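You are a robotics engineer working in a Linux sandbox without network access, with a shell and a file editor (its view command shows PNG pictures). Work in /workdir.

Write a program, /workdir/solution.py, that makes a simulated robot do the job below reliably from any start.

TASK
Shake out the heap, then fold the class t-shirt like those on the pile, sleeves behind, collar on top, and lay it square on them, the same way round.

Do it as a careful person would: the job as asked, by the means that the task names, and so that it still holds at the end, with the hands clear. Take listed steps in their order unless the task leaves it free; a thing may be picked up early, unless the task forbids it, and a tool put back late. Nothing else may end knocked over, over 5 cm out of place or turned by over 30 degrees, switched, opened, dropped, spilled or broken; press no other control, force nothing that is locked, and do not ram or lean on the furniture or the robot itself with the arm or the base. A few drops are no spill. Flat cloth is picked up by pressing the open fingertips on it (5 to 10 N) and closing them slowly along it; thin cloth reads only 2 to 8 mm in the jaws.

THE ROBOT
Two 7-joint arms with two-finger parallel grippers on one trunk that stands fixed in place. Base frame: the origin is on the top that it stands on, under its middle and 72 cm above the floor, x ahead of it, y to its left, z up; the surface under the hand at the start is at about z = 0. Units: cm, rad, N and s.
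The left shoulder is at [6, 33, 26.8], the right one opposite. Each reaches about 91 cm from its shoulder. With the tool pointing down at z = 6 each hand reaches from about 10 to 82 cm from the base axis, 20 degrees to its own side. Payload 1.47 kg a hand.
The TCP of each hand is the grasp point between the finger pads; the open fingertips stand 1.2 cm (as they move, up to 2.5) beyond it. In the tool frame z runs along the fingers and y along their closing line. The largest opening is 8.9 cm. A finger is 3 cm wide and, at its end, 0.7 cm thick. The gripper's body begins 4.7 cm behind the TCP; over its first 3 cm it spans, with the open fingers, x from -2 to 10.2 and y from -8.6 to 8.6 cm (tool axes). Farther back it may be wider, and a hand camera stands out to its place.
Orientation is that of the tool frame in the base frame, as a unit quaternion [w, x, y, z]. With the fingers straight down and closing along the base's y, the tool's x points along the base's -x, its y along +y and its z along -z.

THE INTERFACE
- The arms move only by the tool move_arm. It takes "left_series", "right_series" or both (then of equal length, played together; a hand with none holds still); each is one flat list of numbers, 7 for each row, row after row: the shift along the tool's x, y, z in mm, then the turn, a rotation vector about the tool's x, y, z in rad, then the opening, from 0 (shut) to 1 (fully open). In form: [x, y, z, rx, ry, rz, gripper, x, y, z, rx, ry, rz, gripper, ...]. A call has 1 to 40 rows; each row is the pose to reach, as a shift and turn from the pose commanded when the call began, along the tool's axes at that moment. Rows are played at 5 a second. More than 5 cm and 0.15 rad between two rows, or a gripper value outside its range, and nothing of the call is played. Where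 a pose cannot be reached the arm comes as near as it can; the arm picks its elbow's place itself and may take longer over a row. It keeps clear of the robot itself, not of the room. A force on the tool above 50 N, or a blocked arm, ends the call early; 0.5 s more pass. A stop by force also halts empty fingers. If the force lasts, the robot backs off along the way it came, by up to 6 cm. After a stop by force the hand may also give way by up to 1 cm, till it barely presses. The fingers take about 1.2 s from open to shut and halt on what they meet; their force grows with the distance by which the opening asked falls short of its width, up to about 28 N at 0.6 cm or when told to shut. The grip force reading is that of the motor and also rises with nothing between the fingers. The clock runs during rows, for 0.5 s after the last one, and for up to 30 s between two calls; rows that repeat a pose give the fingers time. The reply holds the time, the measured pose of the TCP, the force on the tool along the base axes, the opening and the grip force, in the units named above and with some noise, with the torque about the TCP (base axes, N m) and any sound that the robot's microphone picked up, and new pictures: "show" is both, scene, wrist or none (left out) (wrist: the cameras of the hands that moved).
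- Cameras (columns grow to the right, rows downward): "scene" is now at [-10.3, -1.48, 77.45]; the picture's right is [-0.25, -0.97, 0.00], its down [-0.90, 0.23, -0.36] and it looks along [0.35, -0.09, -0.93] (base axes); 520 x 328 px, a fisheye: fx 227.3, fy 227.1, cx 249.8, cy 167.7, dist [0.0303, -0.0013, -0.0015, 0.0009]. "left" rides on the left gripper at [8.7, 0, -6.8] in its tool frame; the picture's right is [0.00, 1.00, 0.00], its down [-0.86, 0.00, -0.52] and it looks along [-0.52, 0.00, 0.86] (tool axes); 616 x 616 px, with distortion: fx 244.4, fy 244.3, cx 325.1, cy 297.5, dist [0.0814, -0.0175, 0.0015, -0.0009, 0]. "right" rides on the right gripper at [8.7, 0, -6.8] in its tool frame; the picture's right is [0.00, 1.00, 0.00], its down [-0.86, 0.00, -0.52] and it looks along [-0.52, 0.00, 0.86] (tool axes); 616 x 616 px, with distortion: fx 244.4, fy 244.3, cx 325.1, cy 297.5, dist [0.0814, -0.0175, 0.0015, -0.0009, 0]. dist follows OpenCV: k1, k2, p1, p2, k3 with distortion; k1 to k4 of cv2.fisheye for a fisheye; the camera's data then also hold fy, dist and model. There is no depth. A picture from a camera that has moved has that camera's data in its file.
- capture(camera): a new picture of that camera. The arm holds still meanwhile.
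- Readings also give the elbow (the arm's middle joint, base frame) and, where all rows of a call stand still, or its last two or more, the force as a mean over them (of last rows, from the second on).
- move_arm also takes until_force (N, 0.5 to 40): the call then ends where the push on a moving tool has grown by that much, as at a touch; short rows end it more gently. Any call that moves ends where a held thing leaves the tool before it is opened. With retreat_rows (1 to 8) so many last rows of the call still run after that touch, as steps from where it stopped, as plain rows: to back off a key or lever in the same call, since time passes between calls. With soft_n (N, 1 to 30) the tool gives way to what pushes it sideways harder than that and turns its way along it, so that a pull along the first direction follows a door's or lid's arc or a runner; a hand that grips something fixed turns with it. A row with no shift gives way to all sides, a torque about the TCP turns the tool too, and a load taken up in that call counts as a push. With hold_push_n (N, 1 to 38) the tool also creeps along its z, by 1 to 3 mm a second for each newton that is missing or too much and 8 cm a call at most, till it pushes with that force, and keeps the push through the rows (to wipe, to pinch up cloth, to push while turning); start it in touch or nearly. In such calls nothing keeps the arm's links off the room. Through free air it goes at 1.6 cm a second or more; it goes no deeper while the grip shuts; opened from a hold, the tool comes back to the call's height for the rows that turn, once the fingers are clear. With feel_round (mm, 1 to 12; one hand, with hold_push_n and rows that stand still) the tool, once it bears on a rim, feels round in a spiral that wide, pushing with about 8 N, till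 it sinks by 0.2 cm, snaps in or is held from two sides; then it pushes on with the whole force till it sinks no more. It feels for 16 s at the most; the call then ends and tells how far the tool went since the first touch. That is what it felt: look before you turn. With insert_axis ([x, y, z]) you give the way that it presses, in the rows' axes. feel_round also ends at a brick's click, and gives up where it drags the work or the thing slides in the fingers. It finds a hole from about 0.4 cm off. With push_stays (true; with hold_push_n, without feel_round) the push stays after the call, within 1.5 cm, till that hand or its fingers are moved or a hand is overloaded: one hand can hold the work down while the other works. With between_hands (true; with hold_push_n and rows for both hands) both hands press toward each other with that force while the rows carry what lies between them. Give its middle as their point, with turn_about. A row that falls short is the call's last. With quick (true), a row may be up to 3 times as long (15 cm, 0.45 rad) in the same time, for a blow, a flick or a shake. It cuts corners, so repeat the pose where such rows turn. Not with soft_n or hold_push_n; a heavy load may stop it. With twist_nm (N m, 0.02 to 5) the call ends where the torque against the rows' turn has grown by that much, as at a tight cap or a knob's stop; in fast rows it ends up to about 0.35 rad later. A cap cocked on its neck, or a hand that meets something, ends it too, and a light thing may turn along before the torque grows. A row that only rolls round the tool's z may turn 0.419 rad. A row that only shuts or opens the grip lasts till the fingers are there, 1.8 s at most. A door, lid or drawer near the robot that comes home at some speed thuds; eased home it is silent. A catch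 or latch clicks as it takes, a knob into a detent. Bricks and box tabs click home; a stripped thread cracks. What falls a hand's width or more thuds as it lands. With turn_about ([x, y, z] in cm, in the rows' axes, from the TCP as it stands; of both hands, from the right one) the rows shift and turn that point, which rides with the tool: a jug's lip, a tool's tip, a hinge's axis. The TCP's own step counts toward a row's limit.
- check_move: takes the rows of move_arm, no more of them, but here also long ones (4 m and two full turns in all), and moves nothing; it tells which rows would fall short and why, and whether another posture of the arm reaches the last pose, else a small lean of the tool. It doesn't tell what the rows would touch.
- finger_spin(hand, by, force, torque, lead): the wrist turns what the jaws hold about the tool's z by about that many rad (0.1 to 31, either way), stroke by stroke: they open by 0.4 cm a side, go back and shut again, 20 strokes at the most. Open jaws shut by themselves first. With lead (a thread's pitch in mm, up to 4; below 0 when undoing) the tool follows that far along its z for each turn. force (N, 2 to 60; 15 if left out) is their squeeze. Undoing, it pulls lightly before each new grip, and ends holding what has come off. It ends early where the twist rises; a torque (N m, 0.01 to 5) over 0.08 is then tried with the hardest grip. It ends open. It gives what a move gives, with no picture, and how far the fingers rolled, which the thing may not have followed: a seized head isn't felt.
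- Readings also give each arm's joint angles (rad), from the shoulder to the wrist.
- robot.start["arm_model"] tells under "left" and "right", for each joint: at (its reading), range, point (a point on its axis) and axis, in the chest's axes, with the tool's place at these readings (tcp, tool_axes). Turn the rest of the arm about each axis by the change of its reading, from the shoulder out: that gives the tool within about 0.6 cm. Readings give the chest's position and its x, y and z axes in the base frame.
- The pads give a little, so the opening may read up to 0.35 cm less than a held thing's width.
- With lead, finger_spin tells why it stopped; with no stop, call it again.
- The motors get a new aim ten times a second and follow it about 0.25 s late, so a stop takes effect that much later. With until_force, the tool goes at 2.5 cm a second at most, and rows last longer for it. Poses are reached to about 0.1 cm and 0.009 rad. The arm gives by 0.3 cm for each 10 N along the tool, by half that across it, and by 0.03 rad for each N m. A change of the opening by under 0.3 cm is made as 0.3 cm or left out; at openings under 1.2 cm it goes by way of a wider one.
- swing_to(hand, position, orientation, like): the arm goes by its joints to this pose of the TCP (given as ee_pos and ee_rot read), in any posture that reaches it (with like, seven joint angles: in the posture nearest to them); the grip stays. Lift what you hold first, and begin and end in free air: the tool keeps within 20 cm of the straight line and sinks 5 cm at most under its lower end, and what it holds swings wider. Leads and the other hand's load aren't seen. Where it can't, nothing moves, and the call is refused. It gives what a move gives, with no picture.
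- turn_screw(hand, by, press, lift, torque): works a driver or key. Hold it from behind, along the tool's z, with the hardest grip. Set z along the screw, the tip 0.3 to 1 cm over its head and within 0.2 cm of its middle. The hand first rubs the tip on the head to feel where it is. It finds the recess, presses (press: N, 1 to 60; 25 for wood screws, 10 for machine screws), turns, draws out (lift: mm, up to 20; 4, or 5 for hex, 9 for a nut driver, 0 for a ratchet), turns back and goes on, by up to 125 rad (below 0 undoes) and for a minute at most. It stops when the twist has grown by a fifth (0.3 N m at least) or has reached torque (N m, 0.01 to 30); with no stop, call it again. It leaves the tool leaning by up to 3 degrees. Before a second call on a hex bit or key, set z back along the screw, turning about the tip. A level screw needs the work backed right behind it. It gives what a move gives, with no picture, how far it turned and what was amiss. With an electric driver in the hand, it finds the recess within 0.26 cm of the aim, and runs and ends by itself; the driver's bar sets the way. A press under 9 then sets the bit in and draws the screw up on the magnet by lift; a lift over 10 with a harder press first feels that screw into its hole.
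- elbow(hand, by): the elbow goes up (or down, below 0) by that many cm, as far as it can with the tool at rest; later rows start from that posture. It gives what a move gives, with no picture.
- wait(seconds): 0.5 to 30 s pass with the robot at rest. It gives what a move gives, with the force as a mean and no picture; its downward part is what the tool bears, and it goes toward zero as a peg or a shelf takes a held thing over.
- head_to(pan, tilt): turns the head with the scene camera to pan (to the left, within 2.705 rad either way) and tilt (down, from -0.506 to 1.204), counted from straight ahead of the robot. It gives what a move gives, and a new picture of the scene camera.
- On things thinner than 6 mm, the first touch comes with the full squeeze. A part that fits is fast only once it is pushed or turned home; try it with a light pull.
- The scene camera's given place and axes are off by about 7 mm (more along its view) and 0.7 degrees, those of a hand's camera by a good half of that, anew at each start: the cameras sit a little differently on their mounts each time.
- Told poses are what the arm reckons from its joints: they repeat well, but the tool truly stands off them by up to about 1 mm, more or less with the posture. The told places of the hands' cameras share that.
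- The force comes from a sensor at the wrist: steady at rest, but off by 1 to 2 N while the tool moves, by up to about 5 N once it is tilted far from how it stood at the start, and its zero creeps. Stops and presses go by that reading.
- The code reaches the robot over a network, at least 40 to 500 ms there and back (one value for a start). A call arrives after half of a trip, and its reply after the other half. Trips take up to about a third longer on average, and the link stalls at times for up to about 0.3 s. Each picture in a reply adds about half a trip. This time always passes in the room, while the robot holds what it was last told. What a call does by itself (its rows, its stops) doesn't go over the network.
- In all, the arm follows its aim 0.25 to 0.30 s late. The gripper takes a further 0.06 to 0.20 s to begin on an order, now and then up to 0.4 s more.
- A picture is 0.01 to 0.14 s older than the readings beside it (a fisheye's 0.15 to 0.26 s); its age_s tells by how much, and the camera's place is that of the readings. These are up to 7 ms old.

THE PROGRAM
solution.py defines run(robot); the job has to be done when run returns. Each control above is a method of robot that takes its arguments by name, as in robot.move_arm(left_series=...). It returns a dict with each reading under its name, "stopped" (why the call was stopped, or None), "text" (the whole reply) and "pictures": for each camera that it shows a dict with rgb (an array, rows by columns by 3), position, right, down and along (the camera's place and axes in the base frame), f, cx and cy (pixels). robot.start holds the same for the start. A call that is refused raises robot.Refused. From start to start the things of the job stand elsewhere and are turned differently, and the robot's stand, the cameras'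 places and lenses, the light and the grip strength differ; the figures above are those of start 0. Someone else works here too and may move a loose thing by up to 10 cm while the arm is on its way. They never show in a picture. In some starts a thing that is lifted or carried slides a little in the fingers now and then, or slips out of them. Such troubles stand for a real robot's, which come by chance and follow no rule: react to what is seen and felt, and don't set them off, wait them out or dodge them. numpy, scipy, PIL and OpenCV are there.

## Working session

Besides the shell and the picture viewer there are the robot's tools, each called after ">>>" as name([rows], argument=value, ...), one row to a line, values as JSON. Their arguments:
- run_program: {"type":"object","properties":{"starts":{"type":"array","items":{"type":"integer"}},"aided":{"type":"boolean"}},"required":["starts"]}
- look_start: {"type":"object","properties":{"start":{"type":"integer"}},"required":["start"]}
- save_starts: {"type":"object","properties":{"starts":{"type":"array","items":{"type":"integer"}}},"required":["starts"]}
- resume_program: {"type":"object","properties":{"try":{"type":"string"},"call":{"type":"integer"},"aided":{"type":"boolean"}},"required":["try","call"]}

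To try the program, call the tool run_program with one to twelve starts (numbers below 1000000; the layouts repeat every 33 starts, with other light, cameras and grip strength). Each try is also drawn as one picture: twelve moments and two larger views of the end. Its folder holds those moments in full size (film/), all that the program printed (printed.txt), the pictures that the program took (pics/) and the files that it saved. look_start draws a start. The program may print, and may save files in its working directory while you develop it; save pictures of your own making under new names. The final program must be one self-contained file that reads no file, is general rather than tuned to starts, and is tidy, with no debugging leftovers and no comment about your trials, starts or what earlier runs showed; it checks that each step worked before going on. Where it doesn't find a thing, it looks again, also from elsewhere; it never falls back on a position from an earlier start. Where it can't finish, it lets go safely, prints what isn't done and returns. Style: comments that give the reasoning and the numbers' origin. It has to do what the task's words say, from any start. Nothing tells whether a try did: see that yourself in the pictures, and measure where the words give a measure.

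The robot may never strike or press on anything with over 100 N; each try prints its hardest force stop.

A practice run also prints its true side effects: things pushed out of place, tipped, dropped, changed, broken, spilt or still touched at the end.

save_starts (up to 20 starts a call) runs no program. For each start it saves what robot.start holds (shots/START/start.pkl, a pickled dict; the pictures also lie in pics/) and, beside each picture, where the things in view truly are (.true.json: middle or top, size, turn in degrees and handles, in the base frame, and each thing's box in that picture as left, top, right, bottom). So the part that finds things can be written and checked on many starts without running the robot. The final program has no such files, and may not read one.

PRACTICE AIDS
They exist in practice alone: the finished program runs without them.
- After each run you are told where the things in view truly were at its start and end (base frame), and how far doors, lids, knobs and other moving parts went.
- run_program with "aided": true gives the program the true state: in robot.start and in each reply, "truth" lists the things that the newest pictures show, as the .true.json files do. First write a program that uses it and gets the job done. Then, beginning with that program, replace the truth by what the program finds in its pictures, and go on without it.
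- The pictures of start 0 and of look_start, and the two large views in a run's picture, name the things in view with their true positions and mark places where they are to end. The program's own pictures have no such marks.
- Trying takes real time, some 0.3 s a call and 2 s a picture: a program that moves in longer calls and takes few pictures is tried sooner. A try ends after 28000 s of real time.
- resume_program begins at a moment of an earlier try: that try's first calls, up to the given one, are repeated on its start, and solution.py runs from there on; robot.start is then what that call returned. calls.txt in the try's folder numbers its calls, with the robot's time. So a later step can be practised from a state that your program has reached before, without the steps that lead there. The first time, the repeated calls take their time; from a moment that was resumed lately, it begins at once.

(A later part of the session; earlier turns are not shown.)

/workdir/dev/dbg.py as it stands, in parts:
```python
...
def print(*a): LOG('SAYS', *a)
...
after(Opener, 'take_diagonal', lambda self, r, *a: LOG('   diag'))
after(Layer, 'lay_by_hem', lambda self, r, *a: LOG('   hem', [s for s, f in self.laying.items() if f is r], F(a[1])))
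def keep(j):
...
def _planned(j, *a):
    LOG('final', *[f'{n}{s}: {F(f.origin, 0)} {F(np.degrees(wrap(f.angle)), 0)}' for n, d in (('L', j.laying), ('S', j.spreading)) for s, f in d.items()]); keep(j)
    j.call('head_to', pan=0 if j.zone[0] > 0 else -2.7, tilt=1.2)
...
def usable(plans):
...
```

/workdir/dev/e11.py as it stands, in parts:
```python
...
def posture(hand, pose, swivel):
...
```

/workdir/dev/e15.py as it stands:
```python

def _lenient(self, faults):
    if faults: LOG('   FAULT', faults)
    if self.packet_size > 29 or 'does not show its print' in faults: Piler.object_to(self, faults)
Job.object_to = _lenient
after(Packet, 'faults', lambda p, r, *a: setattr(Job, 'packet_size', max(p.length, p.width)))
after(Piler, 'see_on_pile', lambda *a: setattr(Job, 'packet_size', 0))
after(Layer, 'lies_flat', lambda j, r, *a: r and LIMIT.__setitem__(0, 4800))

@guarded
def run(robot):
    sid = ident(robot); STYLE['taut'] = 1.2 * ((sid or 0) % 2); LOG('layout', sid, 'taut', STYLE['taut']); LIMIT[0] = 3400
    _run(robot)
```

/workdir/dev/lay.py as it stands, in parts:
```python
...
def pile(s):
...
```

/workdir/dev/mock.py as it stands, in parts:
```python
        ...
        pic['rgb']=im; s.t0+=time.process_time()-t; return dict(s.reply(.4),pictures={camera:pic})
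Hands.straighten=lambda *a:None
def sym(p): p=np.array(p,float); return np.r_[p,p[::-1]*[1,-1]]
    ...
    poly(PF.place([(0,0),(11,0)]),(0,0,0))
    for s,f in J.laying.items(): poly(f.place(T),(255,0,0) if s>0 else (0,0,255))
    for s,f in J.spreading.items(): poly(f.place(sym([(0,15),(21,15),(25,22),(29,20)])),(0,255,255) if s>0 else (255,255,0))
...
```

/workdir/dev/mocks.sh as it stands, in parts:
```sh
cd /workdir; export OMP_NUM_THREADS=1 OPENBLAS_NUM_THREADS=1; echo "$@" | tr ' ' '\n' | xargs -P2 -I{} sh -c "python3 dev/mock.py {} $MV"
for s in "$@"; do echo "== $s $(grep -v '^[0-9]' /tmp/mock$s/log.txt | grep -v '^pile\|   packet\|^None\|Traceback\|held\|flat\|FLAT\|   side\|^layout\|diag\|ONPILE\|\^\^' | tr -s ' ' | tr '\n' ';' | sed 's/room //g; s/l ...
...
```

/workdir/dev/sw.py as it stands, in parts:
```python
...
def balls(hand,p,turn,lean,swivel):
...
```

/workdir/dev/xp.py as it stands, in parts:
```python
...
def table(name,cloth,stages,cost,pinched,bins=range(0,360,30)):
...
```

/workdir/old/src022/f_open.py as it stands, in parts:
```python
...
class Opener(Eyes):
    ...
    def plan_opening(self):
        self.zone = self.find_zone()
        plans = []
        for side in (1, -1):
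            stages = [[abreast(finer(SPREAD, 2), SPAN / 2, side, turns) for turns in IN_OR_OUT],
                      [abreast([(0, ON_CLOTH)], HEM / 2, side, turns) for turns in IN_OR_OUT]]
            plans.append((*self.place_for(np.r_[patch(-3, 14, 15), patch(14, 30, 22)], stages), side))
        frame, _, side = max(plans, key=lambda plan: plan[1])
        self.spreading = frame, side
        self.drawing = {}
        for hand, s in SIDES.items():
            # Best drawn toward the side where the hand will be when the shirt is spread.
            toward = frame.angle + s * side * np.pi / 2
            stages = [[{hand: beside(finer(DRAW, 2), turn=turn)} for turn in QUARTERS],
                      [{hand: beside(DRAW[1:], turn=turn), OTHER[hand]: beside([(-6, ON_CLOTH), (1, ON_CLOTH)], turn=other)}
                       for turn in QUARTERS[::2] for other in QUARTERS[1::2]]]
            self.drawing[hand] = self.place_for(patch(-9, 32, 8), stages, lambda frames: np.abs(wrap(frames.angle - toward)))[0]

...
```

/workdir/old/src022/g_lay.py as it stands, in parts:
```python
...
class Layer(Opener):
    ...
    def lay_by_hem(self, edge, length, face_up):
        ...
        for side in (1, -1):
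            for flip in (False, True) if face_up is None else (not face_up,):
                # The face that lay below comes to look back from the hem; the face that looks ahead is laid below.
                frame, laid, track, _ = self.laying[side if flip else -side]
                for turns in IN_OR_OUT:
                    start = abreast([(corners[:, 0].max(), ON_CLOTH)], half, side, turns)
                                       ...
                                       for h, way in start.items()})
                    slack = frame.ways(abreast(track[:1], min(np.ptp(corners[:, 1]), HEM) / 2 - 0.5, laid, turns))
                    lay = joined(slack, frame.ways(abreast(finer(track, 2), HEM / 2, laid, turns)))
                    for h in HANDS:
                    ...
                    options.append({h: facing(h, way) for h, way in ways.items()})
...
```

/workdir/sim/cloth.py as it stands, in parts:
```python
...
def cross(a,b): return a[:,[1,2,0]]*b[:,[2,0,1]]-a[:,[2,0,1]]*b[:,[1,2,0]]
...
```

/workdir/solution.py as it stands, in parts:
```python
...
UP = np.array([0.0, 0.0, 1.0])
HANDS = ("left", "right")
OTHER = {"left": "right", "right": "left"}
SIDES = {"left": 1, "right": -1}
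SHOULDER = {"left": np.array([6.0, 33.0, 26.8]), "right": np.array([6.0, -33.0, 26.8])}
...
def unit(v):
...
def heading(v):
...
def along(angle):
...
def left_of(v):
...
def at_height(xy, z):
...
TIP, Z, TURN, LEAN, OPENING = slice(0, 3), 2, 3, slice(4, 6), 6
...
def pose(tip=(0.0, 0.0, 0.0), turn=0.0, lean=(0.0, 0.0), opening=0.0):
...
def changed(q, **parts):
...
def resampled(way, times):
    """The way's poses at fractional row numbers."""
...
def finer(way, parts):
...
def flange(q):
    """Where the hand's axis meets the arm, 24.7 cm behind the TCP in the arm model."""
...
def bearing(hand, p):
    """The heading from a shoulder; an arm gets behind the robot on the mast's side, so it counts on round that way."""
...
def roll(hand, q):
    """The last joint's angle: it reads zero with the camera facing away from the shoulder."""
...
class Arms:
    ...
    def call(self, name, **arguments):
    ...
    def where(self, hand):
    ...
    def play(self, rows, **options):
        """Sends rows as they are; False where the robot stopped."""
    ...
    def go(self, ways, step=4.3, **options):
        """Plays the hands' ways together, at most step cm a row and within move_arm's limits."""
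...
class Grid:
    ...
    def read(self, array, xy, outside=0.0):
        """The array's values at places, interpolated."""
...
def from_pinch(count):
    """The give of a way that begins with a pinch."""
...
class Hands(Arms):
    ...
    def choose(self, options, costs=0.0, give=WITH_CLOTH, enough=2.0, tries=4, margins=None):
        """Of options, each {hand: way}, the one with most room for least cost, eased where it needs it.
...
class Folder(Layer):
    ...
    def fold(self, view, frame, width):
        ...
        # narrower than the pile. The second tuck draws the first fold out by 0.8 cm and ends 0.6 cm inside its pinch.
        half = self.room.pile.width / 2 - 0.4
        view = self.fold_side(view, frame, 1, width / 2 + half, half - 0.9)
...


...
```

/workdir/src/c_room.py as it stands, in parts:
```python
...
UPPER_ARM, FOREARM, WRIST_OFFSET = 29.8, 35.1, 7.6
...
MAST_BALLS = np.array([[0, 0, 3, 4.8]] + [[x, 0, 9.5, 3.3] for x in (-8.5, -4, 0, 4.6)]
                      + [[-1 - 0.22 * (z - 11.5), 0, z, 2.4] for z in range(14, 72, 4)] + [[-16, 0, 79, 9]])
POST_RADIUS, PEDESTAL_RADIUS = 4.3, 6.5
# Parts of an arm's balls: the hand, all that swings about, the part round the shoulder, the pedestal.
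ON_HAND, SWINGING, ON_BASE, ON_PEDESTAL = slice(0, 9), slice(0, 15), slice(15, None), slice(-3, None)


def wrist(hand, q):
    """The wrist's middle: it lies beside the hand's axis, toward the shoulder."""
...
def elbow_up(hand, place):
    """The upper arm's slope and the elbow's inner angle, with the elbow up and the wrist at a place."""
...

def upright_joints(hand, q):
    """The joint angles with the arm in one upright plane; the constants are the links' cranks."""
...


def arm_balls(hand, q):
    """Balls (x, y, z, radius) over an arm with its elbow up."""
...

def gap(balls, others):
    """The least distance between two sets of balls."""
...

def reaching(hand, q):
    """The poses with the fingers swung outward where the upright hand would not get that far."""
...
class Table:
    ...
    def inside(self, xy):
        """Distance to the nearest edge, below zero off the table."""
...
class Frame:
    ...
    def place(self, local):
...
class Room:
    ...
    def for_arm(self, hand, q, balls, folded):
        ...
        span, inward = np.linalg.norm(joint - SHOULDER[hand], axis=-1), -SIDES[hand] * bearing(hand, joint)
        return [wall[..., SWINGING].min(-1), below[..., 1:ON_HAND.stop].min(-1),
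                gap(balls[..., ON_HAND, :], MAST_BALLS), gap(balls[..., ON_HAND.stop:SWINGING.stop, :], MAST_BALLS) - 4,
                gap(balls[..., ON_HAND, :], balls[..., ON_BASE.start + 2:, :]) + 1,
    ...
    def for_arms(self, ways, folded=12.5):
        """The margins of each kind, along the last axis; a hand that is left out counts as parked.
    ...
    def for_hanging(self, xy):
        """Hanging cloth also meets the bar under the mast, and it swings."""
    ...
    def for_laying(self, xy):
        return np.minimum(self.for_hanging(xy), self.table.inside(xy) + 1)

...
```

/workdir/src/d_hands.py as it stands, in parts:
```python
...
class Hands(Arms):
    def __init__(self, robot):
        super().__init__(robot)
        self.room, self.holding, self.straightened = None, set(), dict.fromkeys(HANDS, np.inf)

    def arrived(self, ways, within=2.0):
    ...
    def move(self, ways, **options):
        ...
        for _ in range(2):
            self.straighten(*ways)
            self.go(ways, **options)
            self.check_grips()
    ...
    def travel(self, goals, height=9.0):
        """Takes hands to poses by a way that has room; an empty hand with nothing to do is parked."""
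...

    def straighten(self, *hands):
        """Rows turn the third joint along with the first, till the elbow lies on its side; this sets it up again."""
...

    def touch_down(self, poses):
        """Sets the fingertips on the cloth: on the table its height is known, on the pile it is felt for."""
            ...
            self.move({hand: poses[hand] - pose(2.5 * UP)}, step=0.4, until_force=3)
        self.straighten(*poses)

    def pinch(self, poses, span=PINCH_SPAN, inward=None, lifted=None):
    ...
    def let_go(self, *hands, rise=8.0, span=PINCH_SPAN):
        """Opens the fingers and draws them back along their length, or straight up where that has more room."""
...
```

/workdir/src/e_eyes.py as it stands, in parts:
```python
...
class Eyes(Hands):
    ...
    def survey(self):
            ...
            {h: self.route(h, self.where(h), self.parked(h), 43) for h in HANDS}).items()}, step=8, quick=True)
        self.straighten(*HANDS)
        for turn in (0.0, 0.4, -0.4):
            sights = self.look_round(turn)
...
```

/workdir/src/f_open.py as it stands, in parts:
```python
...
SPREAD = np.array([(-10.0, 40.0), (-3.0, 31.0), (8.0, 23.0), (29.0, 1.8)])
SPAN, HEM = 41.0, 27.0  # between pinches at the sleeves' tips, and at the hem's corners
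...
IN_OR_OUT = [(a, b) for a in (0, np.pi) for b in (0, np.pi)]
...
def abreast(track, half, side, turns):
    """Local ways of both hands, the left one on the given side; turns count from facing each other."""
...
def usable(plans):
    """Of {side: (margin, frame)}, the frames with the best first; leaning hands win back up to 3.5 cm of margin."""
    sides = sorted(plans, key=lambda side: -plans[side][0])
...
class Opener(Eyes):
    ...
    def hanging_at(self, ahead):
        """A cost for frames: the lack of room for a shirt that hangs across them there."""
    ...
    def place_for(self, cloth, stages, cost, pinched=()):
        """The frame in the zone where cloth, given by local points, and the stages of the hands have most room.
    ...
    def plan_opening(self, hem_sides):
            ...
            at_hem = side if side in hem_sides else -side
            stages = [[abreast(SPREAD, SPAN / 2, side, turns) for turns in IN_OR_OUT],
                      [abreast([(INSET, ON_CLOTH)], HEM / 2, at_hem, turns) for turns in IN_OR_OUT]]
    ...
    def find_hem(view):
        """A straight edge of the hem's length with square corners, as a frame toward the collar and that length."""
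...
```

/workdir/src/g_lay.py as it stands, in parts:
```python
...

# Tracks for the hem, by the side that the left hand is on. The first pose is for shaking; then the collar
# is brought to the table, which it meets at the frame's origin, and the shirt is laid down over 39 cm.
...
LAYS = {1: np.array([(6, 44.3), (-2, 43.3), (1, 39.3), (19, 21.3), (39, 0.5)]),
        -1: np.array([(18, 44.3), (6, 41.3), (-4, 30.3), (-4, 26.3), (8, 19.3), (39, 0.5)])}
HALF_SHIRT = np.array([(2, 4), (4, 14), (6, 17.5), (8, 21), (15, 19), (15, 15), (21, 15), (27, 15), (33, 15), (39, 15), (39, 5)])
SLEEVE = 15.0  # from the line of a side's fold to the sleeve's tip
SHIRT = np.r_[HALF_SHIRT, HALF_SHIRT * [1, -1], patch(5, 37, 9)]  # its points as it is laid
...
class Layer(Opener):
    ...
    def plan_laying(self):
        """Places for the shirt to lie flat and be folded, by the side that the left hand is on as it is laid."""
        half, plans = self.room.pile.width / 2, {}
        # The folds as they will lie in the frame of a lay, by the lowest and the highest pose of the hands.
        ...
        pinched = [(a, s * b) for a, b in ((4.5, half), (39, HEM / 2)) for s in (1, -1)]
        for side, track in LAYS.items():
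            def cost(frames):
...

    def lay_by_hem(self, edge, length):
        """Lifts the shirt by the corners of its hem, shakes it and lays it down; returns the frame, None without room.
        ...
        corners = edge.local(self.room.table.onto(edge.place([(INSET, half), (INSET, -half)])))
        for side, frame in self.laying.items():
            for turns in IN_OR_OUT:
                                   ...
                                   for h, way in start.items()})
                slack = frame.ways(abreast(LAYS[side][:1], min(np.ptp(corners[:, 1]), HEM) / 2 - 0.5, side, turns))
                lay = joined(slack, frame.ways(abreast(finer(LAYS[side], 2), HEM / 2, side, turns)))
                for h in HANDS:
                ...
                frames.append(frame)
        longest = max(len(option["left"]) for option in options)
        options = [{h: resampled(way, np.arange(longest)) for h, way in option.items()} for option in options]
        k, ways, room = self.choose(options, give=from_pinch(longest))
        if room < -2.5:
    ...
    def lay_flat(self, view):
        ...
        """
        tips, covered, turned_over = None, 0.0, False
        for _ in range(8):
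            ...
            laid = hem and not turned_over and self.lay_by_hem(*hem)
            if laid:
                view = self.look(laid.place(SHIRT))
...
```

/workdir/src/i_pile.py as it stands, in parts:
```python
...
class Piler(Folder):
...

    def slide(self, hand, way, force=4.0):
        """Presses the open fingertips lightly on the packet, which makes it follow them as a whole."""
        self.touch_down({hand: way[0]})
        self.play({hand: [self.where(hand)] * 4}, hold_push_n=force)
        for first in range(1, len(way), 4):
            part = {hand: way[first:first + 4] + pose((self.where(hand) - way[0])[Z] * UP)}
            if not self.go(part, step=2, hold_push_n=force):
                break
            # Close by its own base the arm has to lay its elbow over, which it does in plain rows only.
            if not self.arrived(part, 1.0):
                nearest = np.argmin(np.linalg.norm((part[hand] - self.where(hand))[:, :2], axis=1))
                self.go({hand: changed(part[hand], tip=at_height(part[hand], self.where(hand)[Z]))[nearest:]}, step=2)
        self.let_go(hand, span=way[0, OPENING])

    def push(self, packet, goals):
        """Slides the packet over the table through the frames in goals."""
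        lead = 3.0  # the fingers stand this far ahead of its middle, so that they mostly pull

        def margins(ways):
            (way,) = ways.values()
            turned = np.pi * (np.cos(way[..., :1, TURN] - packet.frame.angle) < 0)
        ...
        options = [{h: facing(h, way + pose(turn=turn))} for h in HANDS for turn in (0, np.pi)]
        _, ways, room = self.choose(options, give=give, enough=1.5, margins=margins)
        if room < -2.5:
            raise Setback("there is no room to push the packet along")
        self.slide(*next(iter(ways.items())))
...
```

```bash
cd /workdir; cat > /tmp/ed.py <<'P'
def sub(p,a,b):
    p='/workdir/src/'+p if '/' not in p else '/workdir/'+p
    s=open(p).read(); assert s.count(a)==1,(p,s.count(a),a); open(p,'w').write(s.replace(a,b))
def between(p,a,b,new):
    p='/workdir/src/'+p if '/' not in p else '/workdir/'+p
    s=open(p).read(); i=s.index(a); j=s.index(b,i) if b else len(s); open(p,'w').write(s[:i]+new+s[j:])
P
python3 - <<'P'
import sys; sys.path.insert(0,'/tmp')
from ed import *
sub('c_room.py','''gap(balls[..., ON_HAND, :], MAST_BALLS), gap(balls[..., ON_HAND.stop:SWINGING.stop, :], MAST_BALLS) - 4,''',
'''gap(balls[..., ON_HAND, :], MAST_BALLS), gap(np.concatenate([arm + bulge, arm - bulge], -2), MAST_BALLS),''')
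sub('c_room.py','''        return [wall[..., SWINGING]''','''        # To its sides the arm keeps 3.8 cm more from the mast than its balls tell.
        arm = balls[..., ON_HAND.stop:SWINGING.stop, :]
        bulge = (3.8 * left_of(along(bearing(hand, joint))) @ np.eye(2, 4))[..., None, :].astype(np.float32)
        return [wall[..., SWINGING]''')
sub('c_room.py','''        return np.minimum(self.for_hanging(xy), self.table.inside(xy) + 1)''','''        on_table = self.table.inside(xy) + 2
        return np.minimum(self.for_hanging(xy), np.minimum(on_table, 3 * on_table) - 1)''')
between('g_lay.py','# Tracks for the hem','HALF_SHIRT =','''# Tracks for the hem. The first pose is for shaking; then the collar is brought to the table, which it meets
# at the frame's origin, and the shirt is laid down over 39 cm. Far out the hands cannot be held so high:
# there the shirt hangs down beside the table and is drawn up over its edge.
FROM_ABOVE = np.array([(6, 44.3), (-2, 43.3), (1, 39.3), (10, 30.3), (19, 21.3), (39, 0.5)])
OVER_EDGE = np.array([(18, 44.3), (6, 41.3), (-4, 30.3), (-4, 26.3), (8, 19.3), (39, 0.5)])
''')
between('g_lay.py','        for side, track in LAYS.items():','    def lay_by_hem','''
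        def plan(side, track):
            def cost(frames):
                over_table = self.room.table.inside(frames.place([(-3, b) for b in np.linspace(-11, 11, 5)])).max(-1) + 0.5
                return self.hanging_at(-3)(frames) + (track is OVER_EDGE) * np.maximum(over_table, 0)

            stages = [[abreast(track, HEM / 2, side, turns) for turns in IN_OR_OUT]]
            frame, margin = self.place_for(SHIRT, stages + folds, cost, pinched)
            return margin - cost(frame), (frame, track)

        self.laying = usable({side: max(plan(side, FROM_ABOVE), plan(side, OVER_EDGE), key=lambda found: found[0])
                              for side in (1, -1)})

''')
sub('g_lay.py','half, plans = self.room.pile.width / 2, {}','half = self.room.pile.width / 2')
sub('g_lay.py','for side, frame in self.laying.items():','for side, (frame, track) in self.laying.items():')
sub('g_lay.py','abreast(LAYS[side][:1],','abreast(track[:1],')
sub('g_lay.py','finer(LAYS[side], 2)','finer(track, 2)')
sub('g_lay.py','''        longest = max(len(option["left"]) for option in options)
        options = [{h: resampled(way, np.arange(longest)) for h, way in option.items()} for option in options]
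        k, ways, room = self.choose(options, give=from_pinch(longest))''','''        k, ways, room = self.choose(options, give=from_pinch(len(options[0]["left"])))''')
between('g_lay.py','        tips, covered, turned_over','            if laid:','''        tips, covered = None, 0.0
        for _ in range(8):
            hem = self.find_hem(view)
            laid = hem and self.lay_by_hem(*hem)
''')
sub('f_open.py','abreast(SPREAD, SPAN / 2, side, turns) for turns in IN_OR_OUT]','abreast(finer(SPREAD, 2), SPAN / 2, side, turns) for turns in IN_OR_OUT]')
sub('f_open.py','Of {side: (margin, frame)}, the frames','Of {side: (margin, plan)}, the plans')
sub('dev/dbg.py','for s, f in self.laying.items() if f is r]','for s, (f, _) in self.laying.items() if f is r]')
sub('dev/dbg.py',"(('L', j.laying), ('S', j.spreading))","(('L', {f'{s}{\"e\" * (t is OVER_EDGE)}': f for s, (f, t) in j.laying.items()}), ('S', j.spreading))")
sub('dev/mock.py','for s,f in J.laying.items()','for s,(f,_) in J.laying.items()')
P
cat src/*.py dev/dbg.py dev/e15.py /tmp/dbgm.py > solution.py;  time MV="face=1" W=1500 bash dev/mocks.sh 4 15 0 7 6 10
```

```text
== 4 bf 1: -0.4 -1: 0.3;bf 1: 1.7 -1: 1.6;final L-1: 32,20 -108 L1: 19,-24 48 S1: 22,-13 51 S-1: 41,-16 138; sleeves -1; hem [1]; why spreading_ways [(1, 'arms', -4.9), (2, 'arms', -1.6)] {'left': '33.7,-30.2,20.1,-3.7,-0.4,-0.4', 'right': '8.3,-3.7,20.1,-1.1,-0.1,0.0'}; sleeves 1; hem [1]; station -17.0,9.6 -123; push l 0 -0.3 0.00; why push [(3, 'lspan', -0.2), (4, 'lspan', -0.7), (5, 'lspan', -1.1), (6, 'lspan', -1.6), (7, 'lspan', -0.2)] {'left': '16.6,13.0,0.6,-3.3,-0.0,0.0'}; T3 lr 38 -0.6 0.25; why T3 [(0, 'rmastH', -0.6)] {'left': '-27.0,6.0,0.6,-3.8,0.2,-0.1', 'right': '-16.2,-1.0,0.6,2.7,-0.0,0.1'}; 168 t=380.4 c=24]
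== 15 bf 1: -0.6 -1: -0.1;bf 1: 1.5 -1: 1.1;final L-1: 32,19 -111 L1: 19,-23 48 S1: 21,-15 51 S-1: 39,-16 138; sleeves -1; hem [1]; why spreading_ways [(1, 'arms', -5.2), (2, 'arms', -5.0), (3, 'lmastA', -1.0), (10, 'rwall', -0.1)] {'left': '33.7,-29.7,20.1,-3.7,-0.1,-0.3', 'right': '8.3,-3.0,20.1,-1.0,-0.0,0.1'}; sleeves 1; hem [1]; station -1.0,16.2 177; T3 lr 33 -3.8 0.06; why T3 [(0, 'rmastA', -3.8)] {'left': '-8.9,23.0,0.6,-1.6,0.0,-0.0', 'right': '-9.5,10.5,0.6,4.5,0.1,0.0'}; T3 lr 33 -3.8 0.06; why T3 [(0, 'rmastA', -3.8)] {'left': '-8.9,23.0,0.6,-1.6,0.0,-0.0', 'right': '-9.5,10.5,0.6,4.5,0.1,0.0'}; T3 lr 33 -3.8 0.06; why T3 [(0, 'rmastA', -3.8)] {'left': '-8.9,23.0,0.6,-1.6,0.0,-0.0', 'right': '-9.5,10.5,0.6,4.5,0.1,0.0'}; T3 lr 33 -3.8 0.06; why T3 [(0, 'rmastA', -3.8)] {'left': '-8.9,23.0,0.6,-1.6,0.0,-0.0', 'right': '-9.5,10.5,0.6,4.5,0.1,0.0'};SAYS At 398 s: there is no to lift the packet onto the pile.;SAYS Not done: there is no to lift the packet onto the pile.; 189 t=401.5 c=30]
== 0 bf 1: -1.6 -1: -2.5;bf 1: 3.7 -1: 3.6;final L1: -53,15 -9 L-1: -16,3 162 S1: -48,17 -6 S-1: -20,5 141; why take_sleeves [(0, 'arms', -7.0)] {'left': '-25.8,-4.7,0.1,-3.7,0.0,-0.0', 'right': '-44.7,24.8,0.1,1.3,0.0,0.1'}; sleeves 1; hem [-1]; why take_sleeves [(0, 'arms', -5.3)] {'left': '-29.8,-14.6,0.1,-3.1,0.0,0.0', 'right': '-16.6,26.0,0.1,2.4,0.0,0.0'}; sleeves -1; hem [1]; t lr 3 -0.8 0.41; why t [(0, 'rmastA', -0.8)] {'left': '-13.5,18.8,0.1,-3.3,-0.0,-0.0', 'right': '-47.1,25.5,0.1,3.0,-0.4,0.1'}; station 14.6,13.3 3; T3 lr 22 1.1 0.03; 155 t=348.4 c=27]
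== 7 bf 1: -1.6 -1: -3.1;bf 1: 3.3 -1: 3.3;final L1: -53,15 -9 L-1: -15,4 162 S1: -48,19 -6 S-1: -20,8 144; why take_sleeves [(0, 'arms', -6.9)] {'left': '-25.8,-3.3,0.1,-3.7,0.0,-0.0', 'right': '-44.7,26.4,0.1,1.3,0.0,0.1'}; sleeves 1; hem [-1]; why take_sleeves [(0, 'arms', -5.4)] {'left': '-28.2,-13.3,0.1,-3.1,0.0,0.0', 'right': '-15.2,27.3,0.1,2.4,0.0,0.0'}; sleeves -1; hem [1]; t lr 3 -0.8 0.41; why t [(0, 'rmastA', -0.8)] {'left': '-13.6,18.8,0.1,-3.3,-0.0,-0.0', 'right': '-47.1,25.5,0.1,3.0,-0.4,0.1'}; station 14.6,13.3 3; T3 lr 20 1.2 0.03; 158 t=348.1 c=22]
== 6 bf 1: -0.7 -1: -0.7;bf 1: -0.2 -1: 0.9;final L-1: 31,18 -111 L1: 17,-23 48 S-1: 36,-17 138 S1: 20,-13 51; why take_sleeves [(0, 'arms', -6.7)] {'left': '28.9,-20.8,0.1,0.6,-0.0,-0.0', 'right': '31.2,14.2,0.1,-1.2,-0.0,0.1'}; sleeves -1; hem [1]; why take_sleeves [(0, 'rmastH', -1.7)] {'left': '30.1,-28.4,0.1,-3.7,0.0,0.0', 'right': '6.3,-2.5,0.1,-1.1,0.0,0.0'}; sleeves 1; hem [1]; station -14.4,12.2 -177; T3 lr 44 0.4 0.16; 168 t=377.3 c=21]
== 10 bf 1: -1.6 -1: -1.4;bf 1: -1.7 -1: 0.4;final L-1: 32,21 -111 L1: 16,-17 48 S-1: 38,13 -144 S1: 17,18 -57; sleeves -1; hem [1]; why take_sleeves [(0, 'rmastH', -1.9)] {'left': '27.0,-22.4,0.1,-3.7,0.0,0.0', 'right': '5.7,2.9,0.1,1.2,0.0,0.0'}; why take_sleeves [(0, 'lmastH', -0.5)] {'left': '5.7,2.9,0.1,1.2,-0.1,-0.1', 'right': '27.0,-22.4,0.1,2.6,0.1,-0.0'}; sleeves 1; hem [1]; t lr 0 -0.9 0.13; why t [(0, 'rmastH', -0.9)] {'left': '34.6,17.7,0.1,0.8,-0.0,-0.0', 'right': '10.7,-6.9,0.1,0.9,0.1,0.1'}; station -3.6,20.2 165; push l 1 -0.3 0.00; why push [(3, 'lspan', -0.4), (4, 'lspan', -1.1), (5, 'lspan', -1.5), (6, 'lspan', -1.4), (7, 'lspan', -1.6), (8, 'lspan', -1.6), (9, 'lspan', -1.6), (10, 'lspan', -1.6), (11, 'lspan', -1.6), (12, 'lspan', -1.7)] {'left':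 '16.6,13.0,0.6,-0.2,0.0,-0.0'}; T3 lr 35 -4.0 0.09; why T3 [(0, 'rmastA', -4.0), (1, 'rbelow', 0.1)] {'left': '-9.5,28.7,0.6,-1.9,0.1,-0.1', 'right': '-13.3,16.5,0.6,4.5,0.1,0.0'}; push l 1 0.3 0.09; T3 lr 35 -4.0 0.09; why T3 [(0, 'rmastA', -4.0), (1, 'rbelow', 0.1)] {'left': '-9.5,28.7,0.6,-1.9,0.1,-0.1', 'right': '-13.3,16.5,0.6,4.5,0.1,0.0'}; push l 1 0.3 0.09; T3 lr 35 -4.0 0.09; why T3 [(0, 'rmastA', -4.0), (1, 'rbelow', 0.1)] {'left': '-9.5,28.7,0.6,-1.9,0.1,-0.1', 'right': '-13.3,16.5,0.6,4.5,0.1,0.0'}; push l 1 0.3 0.09; T3 lr 35 -4.0 0.09; why T3 [(0, 'rmastA', -4.0), (1, 'rbelow', 0.1)] {'left': '-9.5,28.7,0.6,-1.9,0.1,-0.1', 'right': '-13.3,16.5,0.6,4.5,0.1,0.0'}; push l 1 0.3 0.09;SAYS At 384 s: there is no 183 t=387.3 c=26]
real	1m20.291s
user	2m25.503s
sys	0m5.441s
```

View /workdir/v/a.jpg

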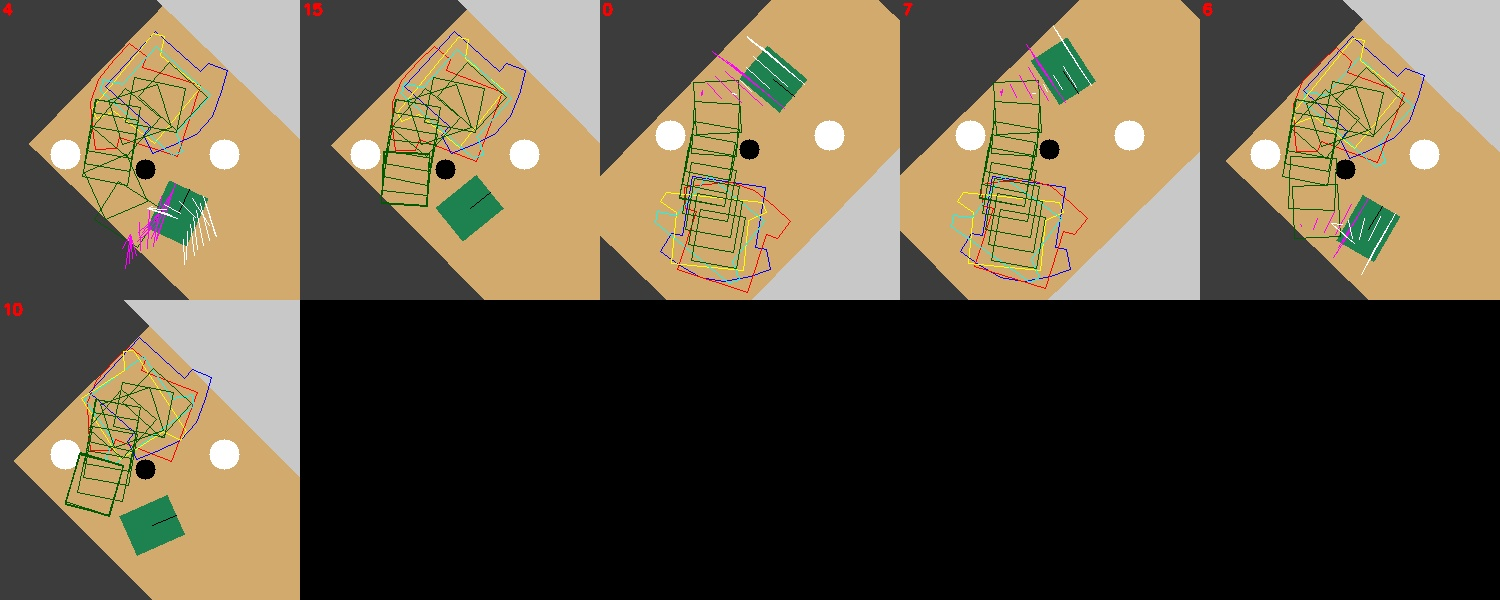

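```bash
cd /workdir; python3 - <<'P'
import sys; sys.path.insert(0,'/tmp')
from ed import *
between('c_room.py','def upright_joints','def arm_balls','''def posture(hand, q, swivel=0.0):
    """Both sets of joint angles for a pose, roughly, and the elbow's height; the constants are the links' cranks.

    swivel turns the elbow about the line from shoulder to wrist: above zero to the back when the arm points inward.
    """
    joint, angle = wrist(hand, q), -SIDES[hand] * bearing(hand, flange(q))  # the left arm reads as a mirrored right one
    slope, inner = elbow_up(hand, joint)
    turned = Rotation.from_rotvec(-swivel * unit(joint - SHOULDER[hand]) * [1, -SIDES[hand], 1])
    upper, third = (turned.apply(at_height(along(angle) * np.cos(rise), np.sin(rise))) for rise in (slope, slope + 0.177))
    fourth, bend = turned.apply(at_height(left_of(along(angle)), 0)), np.pi - inner + 0.4
    pitch = np.pi / 2 - bend + slope + 0.177 - q[LEAN] @ along(bearing(hand, flange(q)))
    sets = []
    for sign in (1, -1):
        second = at_height(left_of(unit(sign * third[:2])), 0)
        sets.append([heading(sign * third), sign * np.arccos(third[2]), np.arctan2(np.cross(third, second) @ fourth, second @ fourth),
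                     bend, swivel, pitch, SIDES[hand] * roll(hand, q) - 0.7 * swivel])
    return np.array(sets), SHOULDER[hand][2] + UPPER_ARM * upper[2]


''')
sub('c_room.py','''        # To its sides the arm keeps 3.8 cm more from the mast than its balls tell.
        arm = balls[..., ON_HAND.stop:SWINGING.stop, :]
        bulge = (3.8 * left_of(along(bearing(hand, joint))) @ np.eye(2, 4))[..., None, :].astype(np.float32)
''','''        # Behind the robot, the elbow can be laid back to get round the mast; it is better not to need that.
        laid_back = np.minimum(past_mast(hand, q, balls, LAID_BACK), np.minimum(-10 - flange(q)[..., 0], 1.5))
''')
sub('c_room.py','gap(np.concatenate([arm + bulge, arm - bulge], -2), MAST_BALLS),','np.maximum(past_mast(hand, q, balls), laid_back),')
sub('c_room.py','''def reaching(hand, q):''','''def past_mast(hand, q, balls, shifts=0.0):
    """The gap between the mast and an arm, which keeps 3.8 cm more to its sides than its balls tell."""
    back = -SIDES[hand] * left_of(along(bearing(hand, flange(q))))[..., None, :] @ np.eye(2, 4)
    arm = balls[..., ON_HAND.stop:SWINGING.stop, :]
    sides = [arm + np.reshape(shifts + bulge, (-1, 1)) * back for bulge in (3.8, -3.8)]
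    return gap(np.concatenate(sides, -2).astype(np.float32), MAST_BALLS)


def reaching(hand, q):''')
sub('c_room.py','''POST_RADIUS, PEDESTAL_RADIUS = 4.3, 6.5
''','''POST_RADIUS, PEDESTAL_RADIUS = 4.3, 6.5
# An elbow that is swivelled by this angle takes the arm's balls, from the wrist on, so far to the side.
SWIVEL, LAID_BACK = 0.9, np.array([6, 9.5, 13, 17, 21, 14])
''')
between('d_hands.py','    def straighten','    def touch_down','''    def set_elbow(self, hand, swivel):
        """Rows turn the third joint along with the first, till the elbow lies on its side; this puts it in place."""
        def aside():
            return -SIDES[hand] * (self.now[hand + "_elbow"] - SHOULDER[hand])[:2] @ left_of(along(bearing(hand, flange(q))))

        def joints():
            return np.array(self.now[hand + "_joint angles"])

        def swing(like):
            self.call("swing_to", hand=hand, position=self.now[hand + "_ee_pos"], orientation=self.now[hand + "_ee_rot"],
                      like=like.tolist())

        q, side = self.where(hand), np.sign(swivel)
        if np.abs(np.r_[joints(), swivel] - self.elbow_set[hand]).max() < 0.2:
            return
        try:
            if abs(aside()) > 7 if side == 0 else side * aside() < -4:
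                self.call("elbow", hand=hand, by=30)
            if side:
                # The elbow goes down on the side where it is, so a small swing first takes it over the top.
                if side * aside() < 2 and q[Z] > 7:
                    swing(min(posture(hand, q, 0.2 * side)[0], key=lambda like: np.abs(like - joints()).max()))
                drop = self.now[hand + "_elbow"][2] - posture(hand, q, swivel)[1]
                if side * aside() > 1 and drop > 2:
                    self.call("elbow", hand=hand, by=-drop)
            # A swing also takes joints back from their ends, but the tool strays by some cm on the way.
            elif q[Z] > 7 and np.linalg.norm((q - self.where(OTHER[hand]))[TIP]) > 24:
                upright = min(posture(hand, q)[0], key=lambda like: abs(like[2]))
                upright[0] = -SIDES[hand] * bearing(hand, flange(q))
                if np.abs(joints() - upright)[[0, 2, 4]].max() > 0.9:
                    swing(upright)
        except self.robot.Refused:
            pass  # the elbow is as near to its place as it gets there
        self.elbow_set[hand] = np.r_[joints(), swivel]

    def set_elbows(self, ways):
        """Upright, but laid back where these ways take the arm close round the mast."""
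        for hand, way in ways.items():
            way = np.vstack([self.where(hand), way])
            close = (past_mast(hand, way, arm_balls(hand, way)) < 1) & (flange(way)[:, 0] < -8)
            self.set_elbow(hand, SWIVEL * close.any())

''')
sub('d_hands.py','self.straightened = None, set(), dict','self.elbow_set = None, set(), dict')
sub('d_hands.py','            self.straighten(*ways)\n','            self.set_elbows(ways)\n')
sub('d_hands.py','        self.straighten(*poses)\n','        self.set_elbows(poses)\n')
sub('e_eyes.py','        self.straighten(*HANDS)\n','        self.set_elbows({h: self.where(h) for h in HANDS})\n')
between('i_pile.py','    def slide','    def push','''    def slide(self, hand, way, force=4.0):
        """Presses the open fingertips lightly on the packet, which makes it follow them as a whole."""
        if np.linalg.norm(flange(way)[:, :2] - SHOULDER[hand][:2], axis=1).min() < 22:
            # So close by its own base the arm has to lay its elbow over, which it keeps up in plain rows only.
            self.travel({hand: way[0] + pose(9 * UP)})
            self.set_elbow(hand, -SWIVEL)
            self.go({hand: way[:1] + pose(0.3 * UP)})
            pressing = {}
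        else:
            self.touch_down({hand: way[0]})
            pressing = {"hold_push_n": force}
        for first in range(1, len(way), 4):
            if first == 1 or not pressing:
                self.play({hand: [self.where(hand)] * (5 if first == 1 else 2)}, hold_push_n=force)
            part = {hand: changed(way, tip=at_height(way, self.where(hand)[Z]))[first:first + 4]}
            if not self.go(part, step=2, **pressing) or not self.arrived(part, 3.0):
                break
        self.let_go(hand, span=way[0, OPENING])

''')
sub('i_pile.py','''        _, ways, room = self.choose(options, give=give, enough=1.5, margins=margins)
        if room < -2.5:
''','''        ways = self.choose(options, give=give, enough=1.5, margins=margins)[1]
        if self.room.for_arms(ways, folded=9.5).min() < -2:
''')
sub('dev/mock.py','Hands.straighten=lambda *a:None','Hands.set_elbow=lambda *a:None')
P
cat src/*.py dev/dbg.py dev/e15.py /tmp/dbgm.py > solution.py; python3 - <<'P'
exec(open('/workdir/solution.py').read()); import builtins
for h,b,r,z,qq in (('left',2.091,41,16,[0.571,-0.817,1.288,2.264,0.817,1.285,-0.641]),('right',2.205,44,36,[0.323,-0.939,1.049,1.639,0.852,1.937,-0.686]),('left',2.045,56,6,[2.566,0.539,-0.59,1.834,0.379,0.881,-0.248])):
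    a=-SIDES[h]*b; q=pose(at_height(SHOULDER[h][:2]+r*along(a),z),a)
    for sw in (0,.4,.9): builtins.print(sw,np.round(posture(h,q,sw)[0],2).tolist(),round(posture(h,q,sw)[1],1))
    builtins.print('  real',qq,past_mast(h,q,arm_balls(h,q)),past_mast(h,q,arm_balls(h,q),LAID_BACK))
P
time MV="pr=1" W=1100 bash dev/mocks.sh 4 15 10 22 5 13
```

```text
0 [[-1.05, 0.15, -3.14, 2.33, 0.0, 0.96, 0.0], [2.09, -0.15, 0.0, 2.33, 0.0, 0.96, 0.0]] 56.6
0.4 [[-2.32, 0.4, -2.02, 2.33, 0.4, 0.96, -0.28], [0.82, -0.4, 1.12, 2.33, 0.4, 0.96, -0.28]] 54.7
0.9 [[-2.64, 0.84, -1.92, 2.33, 0.9, 0.96, -0.63], [0.5, -0.84, 1.23, 2.33, 0.9, 0.96, -0.63]] 47.7
  real [0.571, -0.817, 1.288, 2.264, 0.817, 1.285, -0.641] -5.3195086 -0.95293474
0 [[-0.94, 0.11, -3.14, 1.71, 0.0, 1.54, -0.0], [2.2, -0.11, 0.0, 1.71, 0.0, 1.54, -0.0]] 56.5
0.4 [[-2.29, 0.32, -2.06, 1.71, 0.4, 1.54, -0.28], [0.85, -0.32, 1.08, 1.71, 0.4, 1.54, -0.28]] 55.4
0.9 [[-2.67, 0.67, -2.04, 1.71, 0.9, 1.54, -0.63], [0.47, -0.67, 1.11, 1.71, 0.9, 1.54, -0.63]] 51.3
  real [0.323, -0.939, 1.049, 1.639, 0.852, 1.937, -0.686] -5.86215 -0.79325247
0 [[2.04, 0.46, -0.0, 1.84, 0.0, 0.83, 0.0], [-1.1, -0.46, 3.14, 1.84, 0.0, 0.83, 0.0]] 50.7
0.4 [[2.66, 0.59, -0.76, 1.84, 0.4, 0.83, -0.28], [-0.48, -0.59, 2.38, 1.84, 0.4, 0.83, -0.28]] 49.0
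0.9 [[2.97, 0.95, -1.28, 1.84, 0.9, 0.83, -0.63], [-0.17, -0.95, 1.87, 1.84, 0.9, 0.83, -0.63]] 42.7
  real [2.566, 0.539, -0.59, 1.834, 0.379, 0.881, -0.248] -5.7346206 2.9742374
== 4 bf 1: -0.4 -1: 0.3;bf 1: 1.7 -1: 1.6;final L-1: 32,20 -108 L1: 19,-24 48 S1: 22,-13 51 S-1: 41,-16 138; sleeves 1; hem [1]; station -3.6,13.6 171; T3 lr 44 0.1 0.09; 141 t=326.6 c=27]
== 15 bf 1: -0.6 -1: -0.1;bf 1: 1.5 -1: 1.1;final L-1: 32,19 -111 L1: 19,-23 48 S1: 21,-15 51 S-1: 39,-16 138; sleeves 1; hem [1]; station -5.0,13.6 174; T3 lr 46 0.6 0.05; 145 t=337.1 c=28]
== 10 bf 1: -1.6 -1: -1.4;bf 1: -1.7 -1: 0.4;final L-1: 32,21 -111 L1: 16,-17 48 S-1: 38,13 -144 S1: 17,18 -57; sleeves 1; hem [1]; t lr 0 -0.9 0.13; why t [(0, 'rmastH', -0.9)] {'left': '34.6,17.7,0.1,0.8,-0.0,-0.0', 'right': '10.7,-6.9,0.1,0.9,0.1,0.1'}; station -7.6,16.2 162; T3 lr 46 1.1 0.03; lack lr 4.1; lack r 4.1; lack r 4.7; lack r 4.1; 141 t=329.4 c=32]
== 22 bf 1: -0.5 -1: 0.2;bf 1: 0.0 -1: 0.8;final L-1: 32,20 -108 L1: 18,-23 48 S-1: 42,-8 150 S1: 20,-13 51; why take_sleeves [(0, 'arms', -6.4)] {'left': '35.6,-12.7,0.1,0.9,-0.0,-0.0', 'right': '30.6,21.8,0.1,-0.9,-0.1,0.1'}; sleeves 1; hem [1]; station -5.0,16.2 171; T3 lr 46 1.0 0.05; 144 t=333.0 c=29]
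== 5 bf 1: -0.4 -1: 0.9;bf 1: 2.4 -1: 1.5;final L-1: 50,-9 165 L1: 20,-22 51 S1: 23,-14 51 S-1: 40,-17 135; sleeves 1; hem [1]; station -3.6,13.6 168; push l 1 -1.1 0.00; why push [(3, 'lspan', -0.4), (4, 'lspan', -1.0), (5, 'lspan', -1.3), (6, 'lspan', -1.6), (7, 'lspan', -1.4), (8, 'lspan', -1.1), (9, 'lspan', -0.5), (10, 'lspan', 0.3)] {'left': '16.6,13.0,0.6,-0.2,0.0,-0.0'}; T3 lr 32 -0.4 0.19; why T3 [(0, 'rmastH', -0.4)] {'left': '-10.5,21.6,0.6,-1.7,0.0,0.0', 'right': '-12.8,9.0,0.6,4.5,0.1,0.2'}; 143 t=329.0 c=26]
== 13 bf 1: -0.4 -1: 0.3;bf 1: 1.7 -1: 1.5;final L-1: 32,20 -108 L1: 19,-24 48 S1: 22,-13 51 S-1: 40,-18 135; sleeves 1; hem [1]; station -3.6,13.6 171; T3 lr 46 0.1 0.09; 142 t=326.2 c=25]
real	1m26.051s
user	2m42.461s
sys	0m5.772s
```

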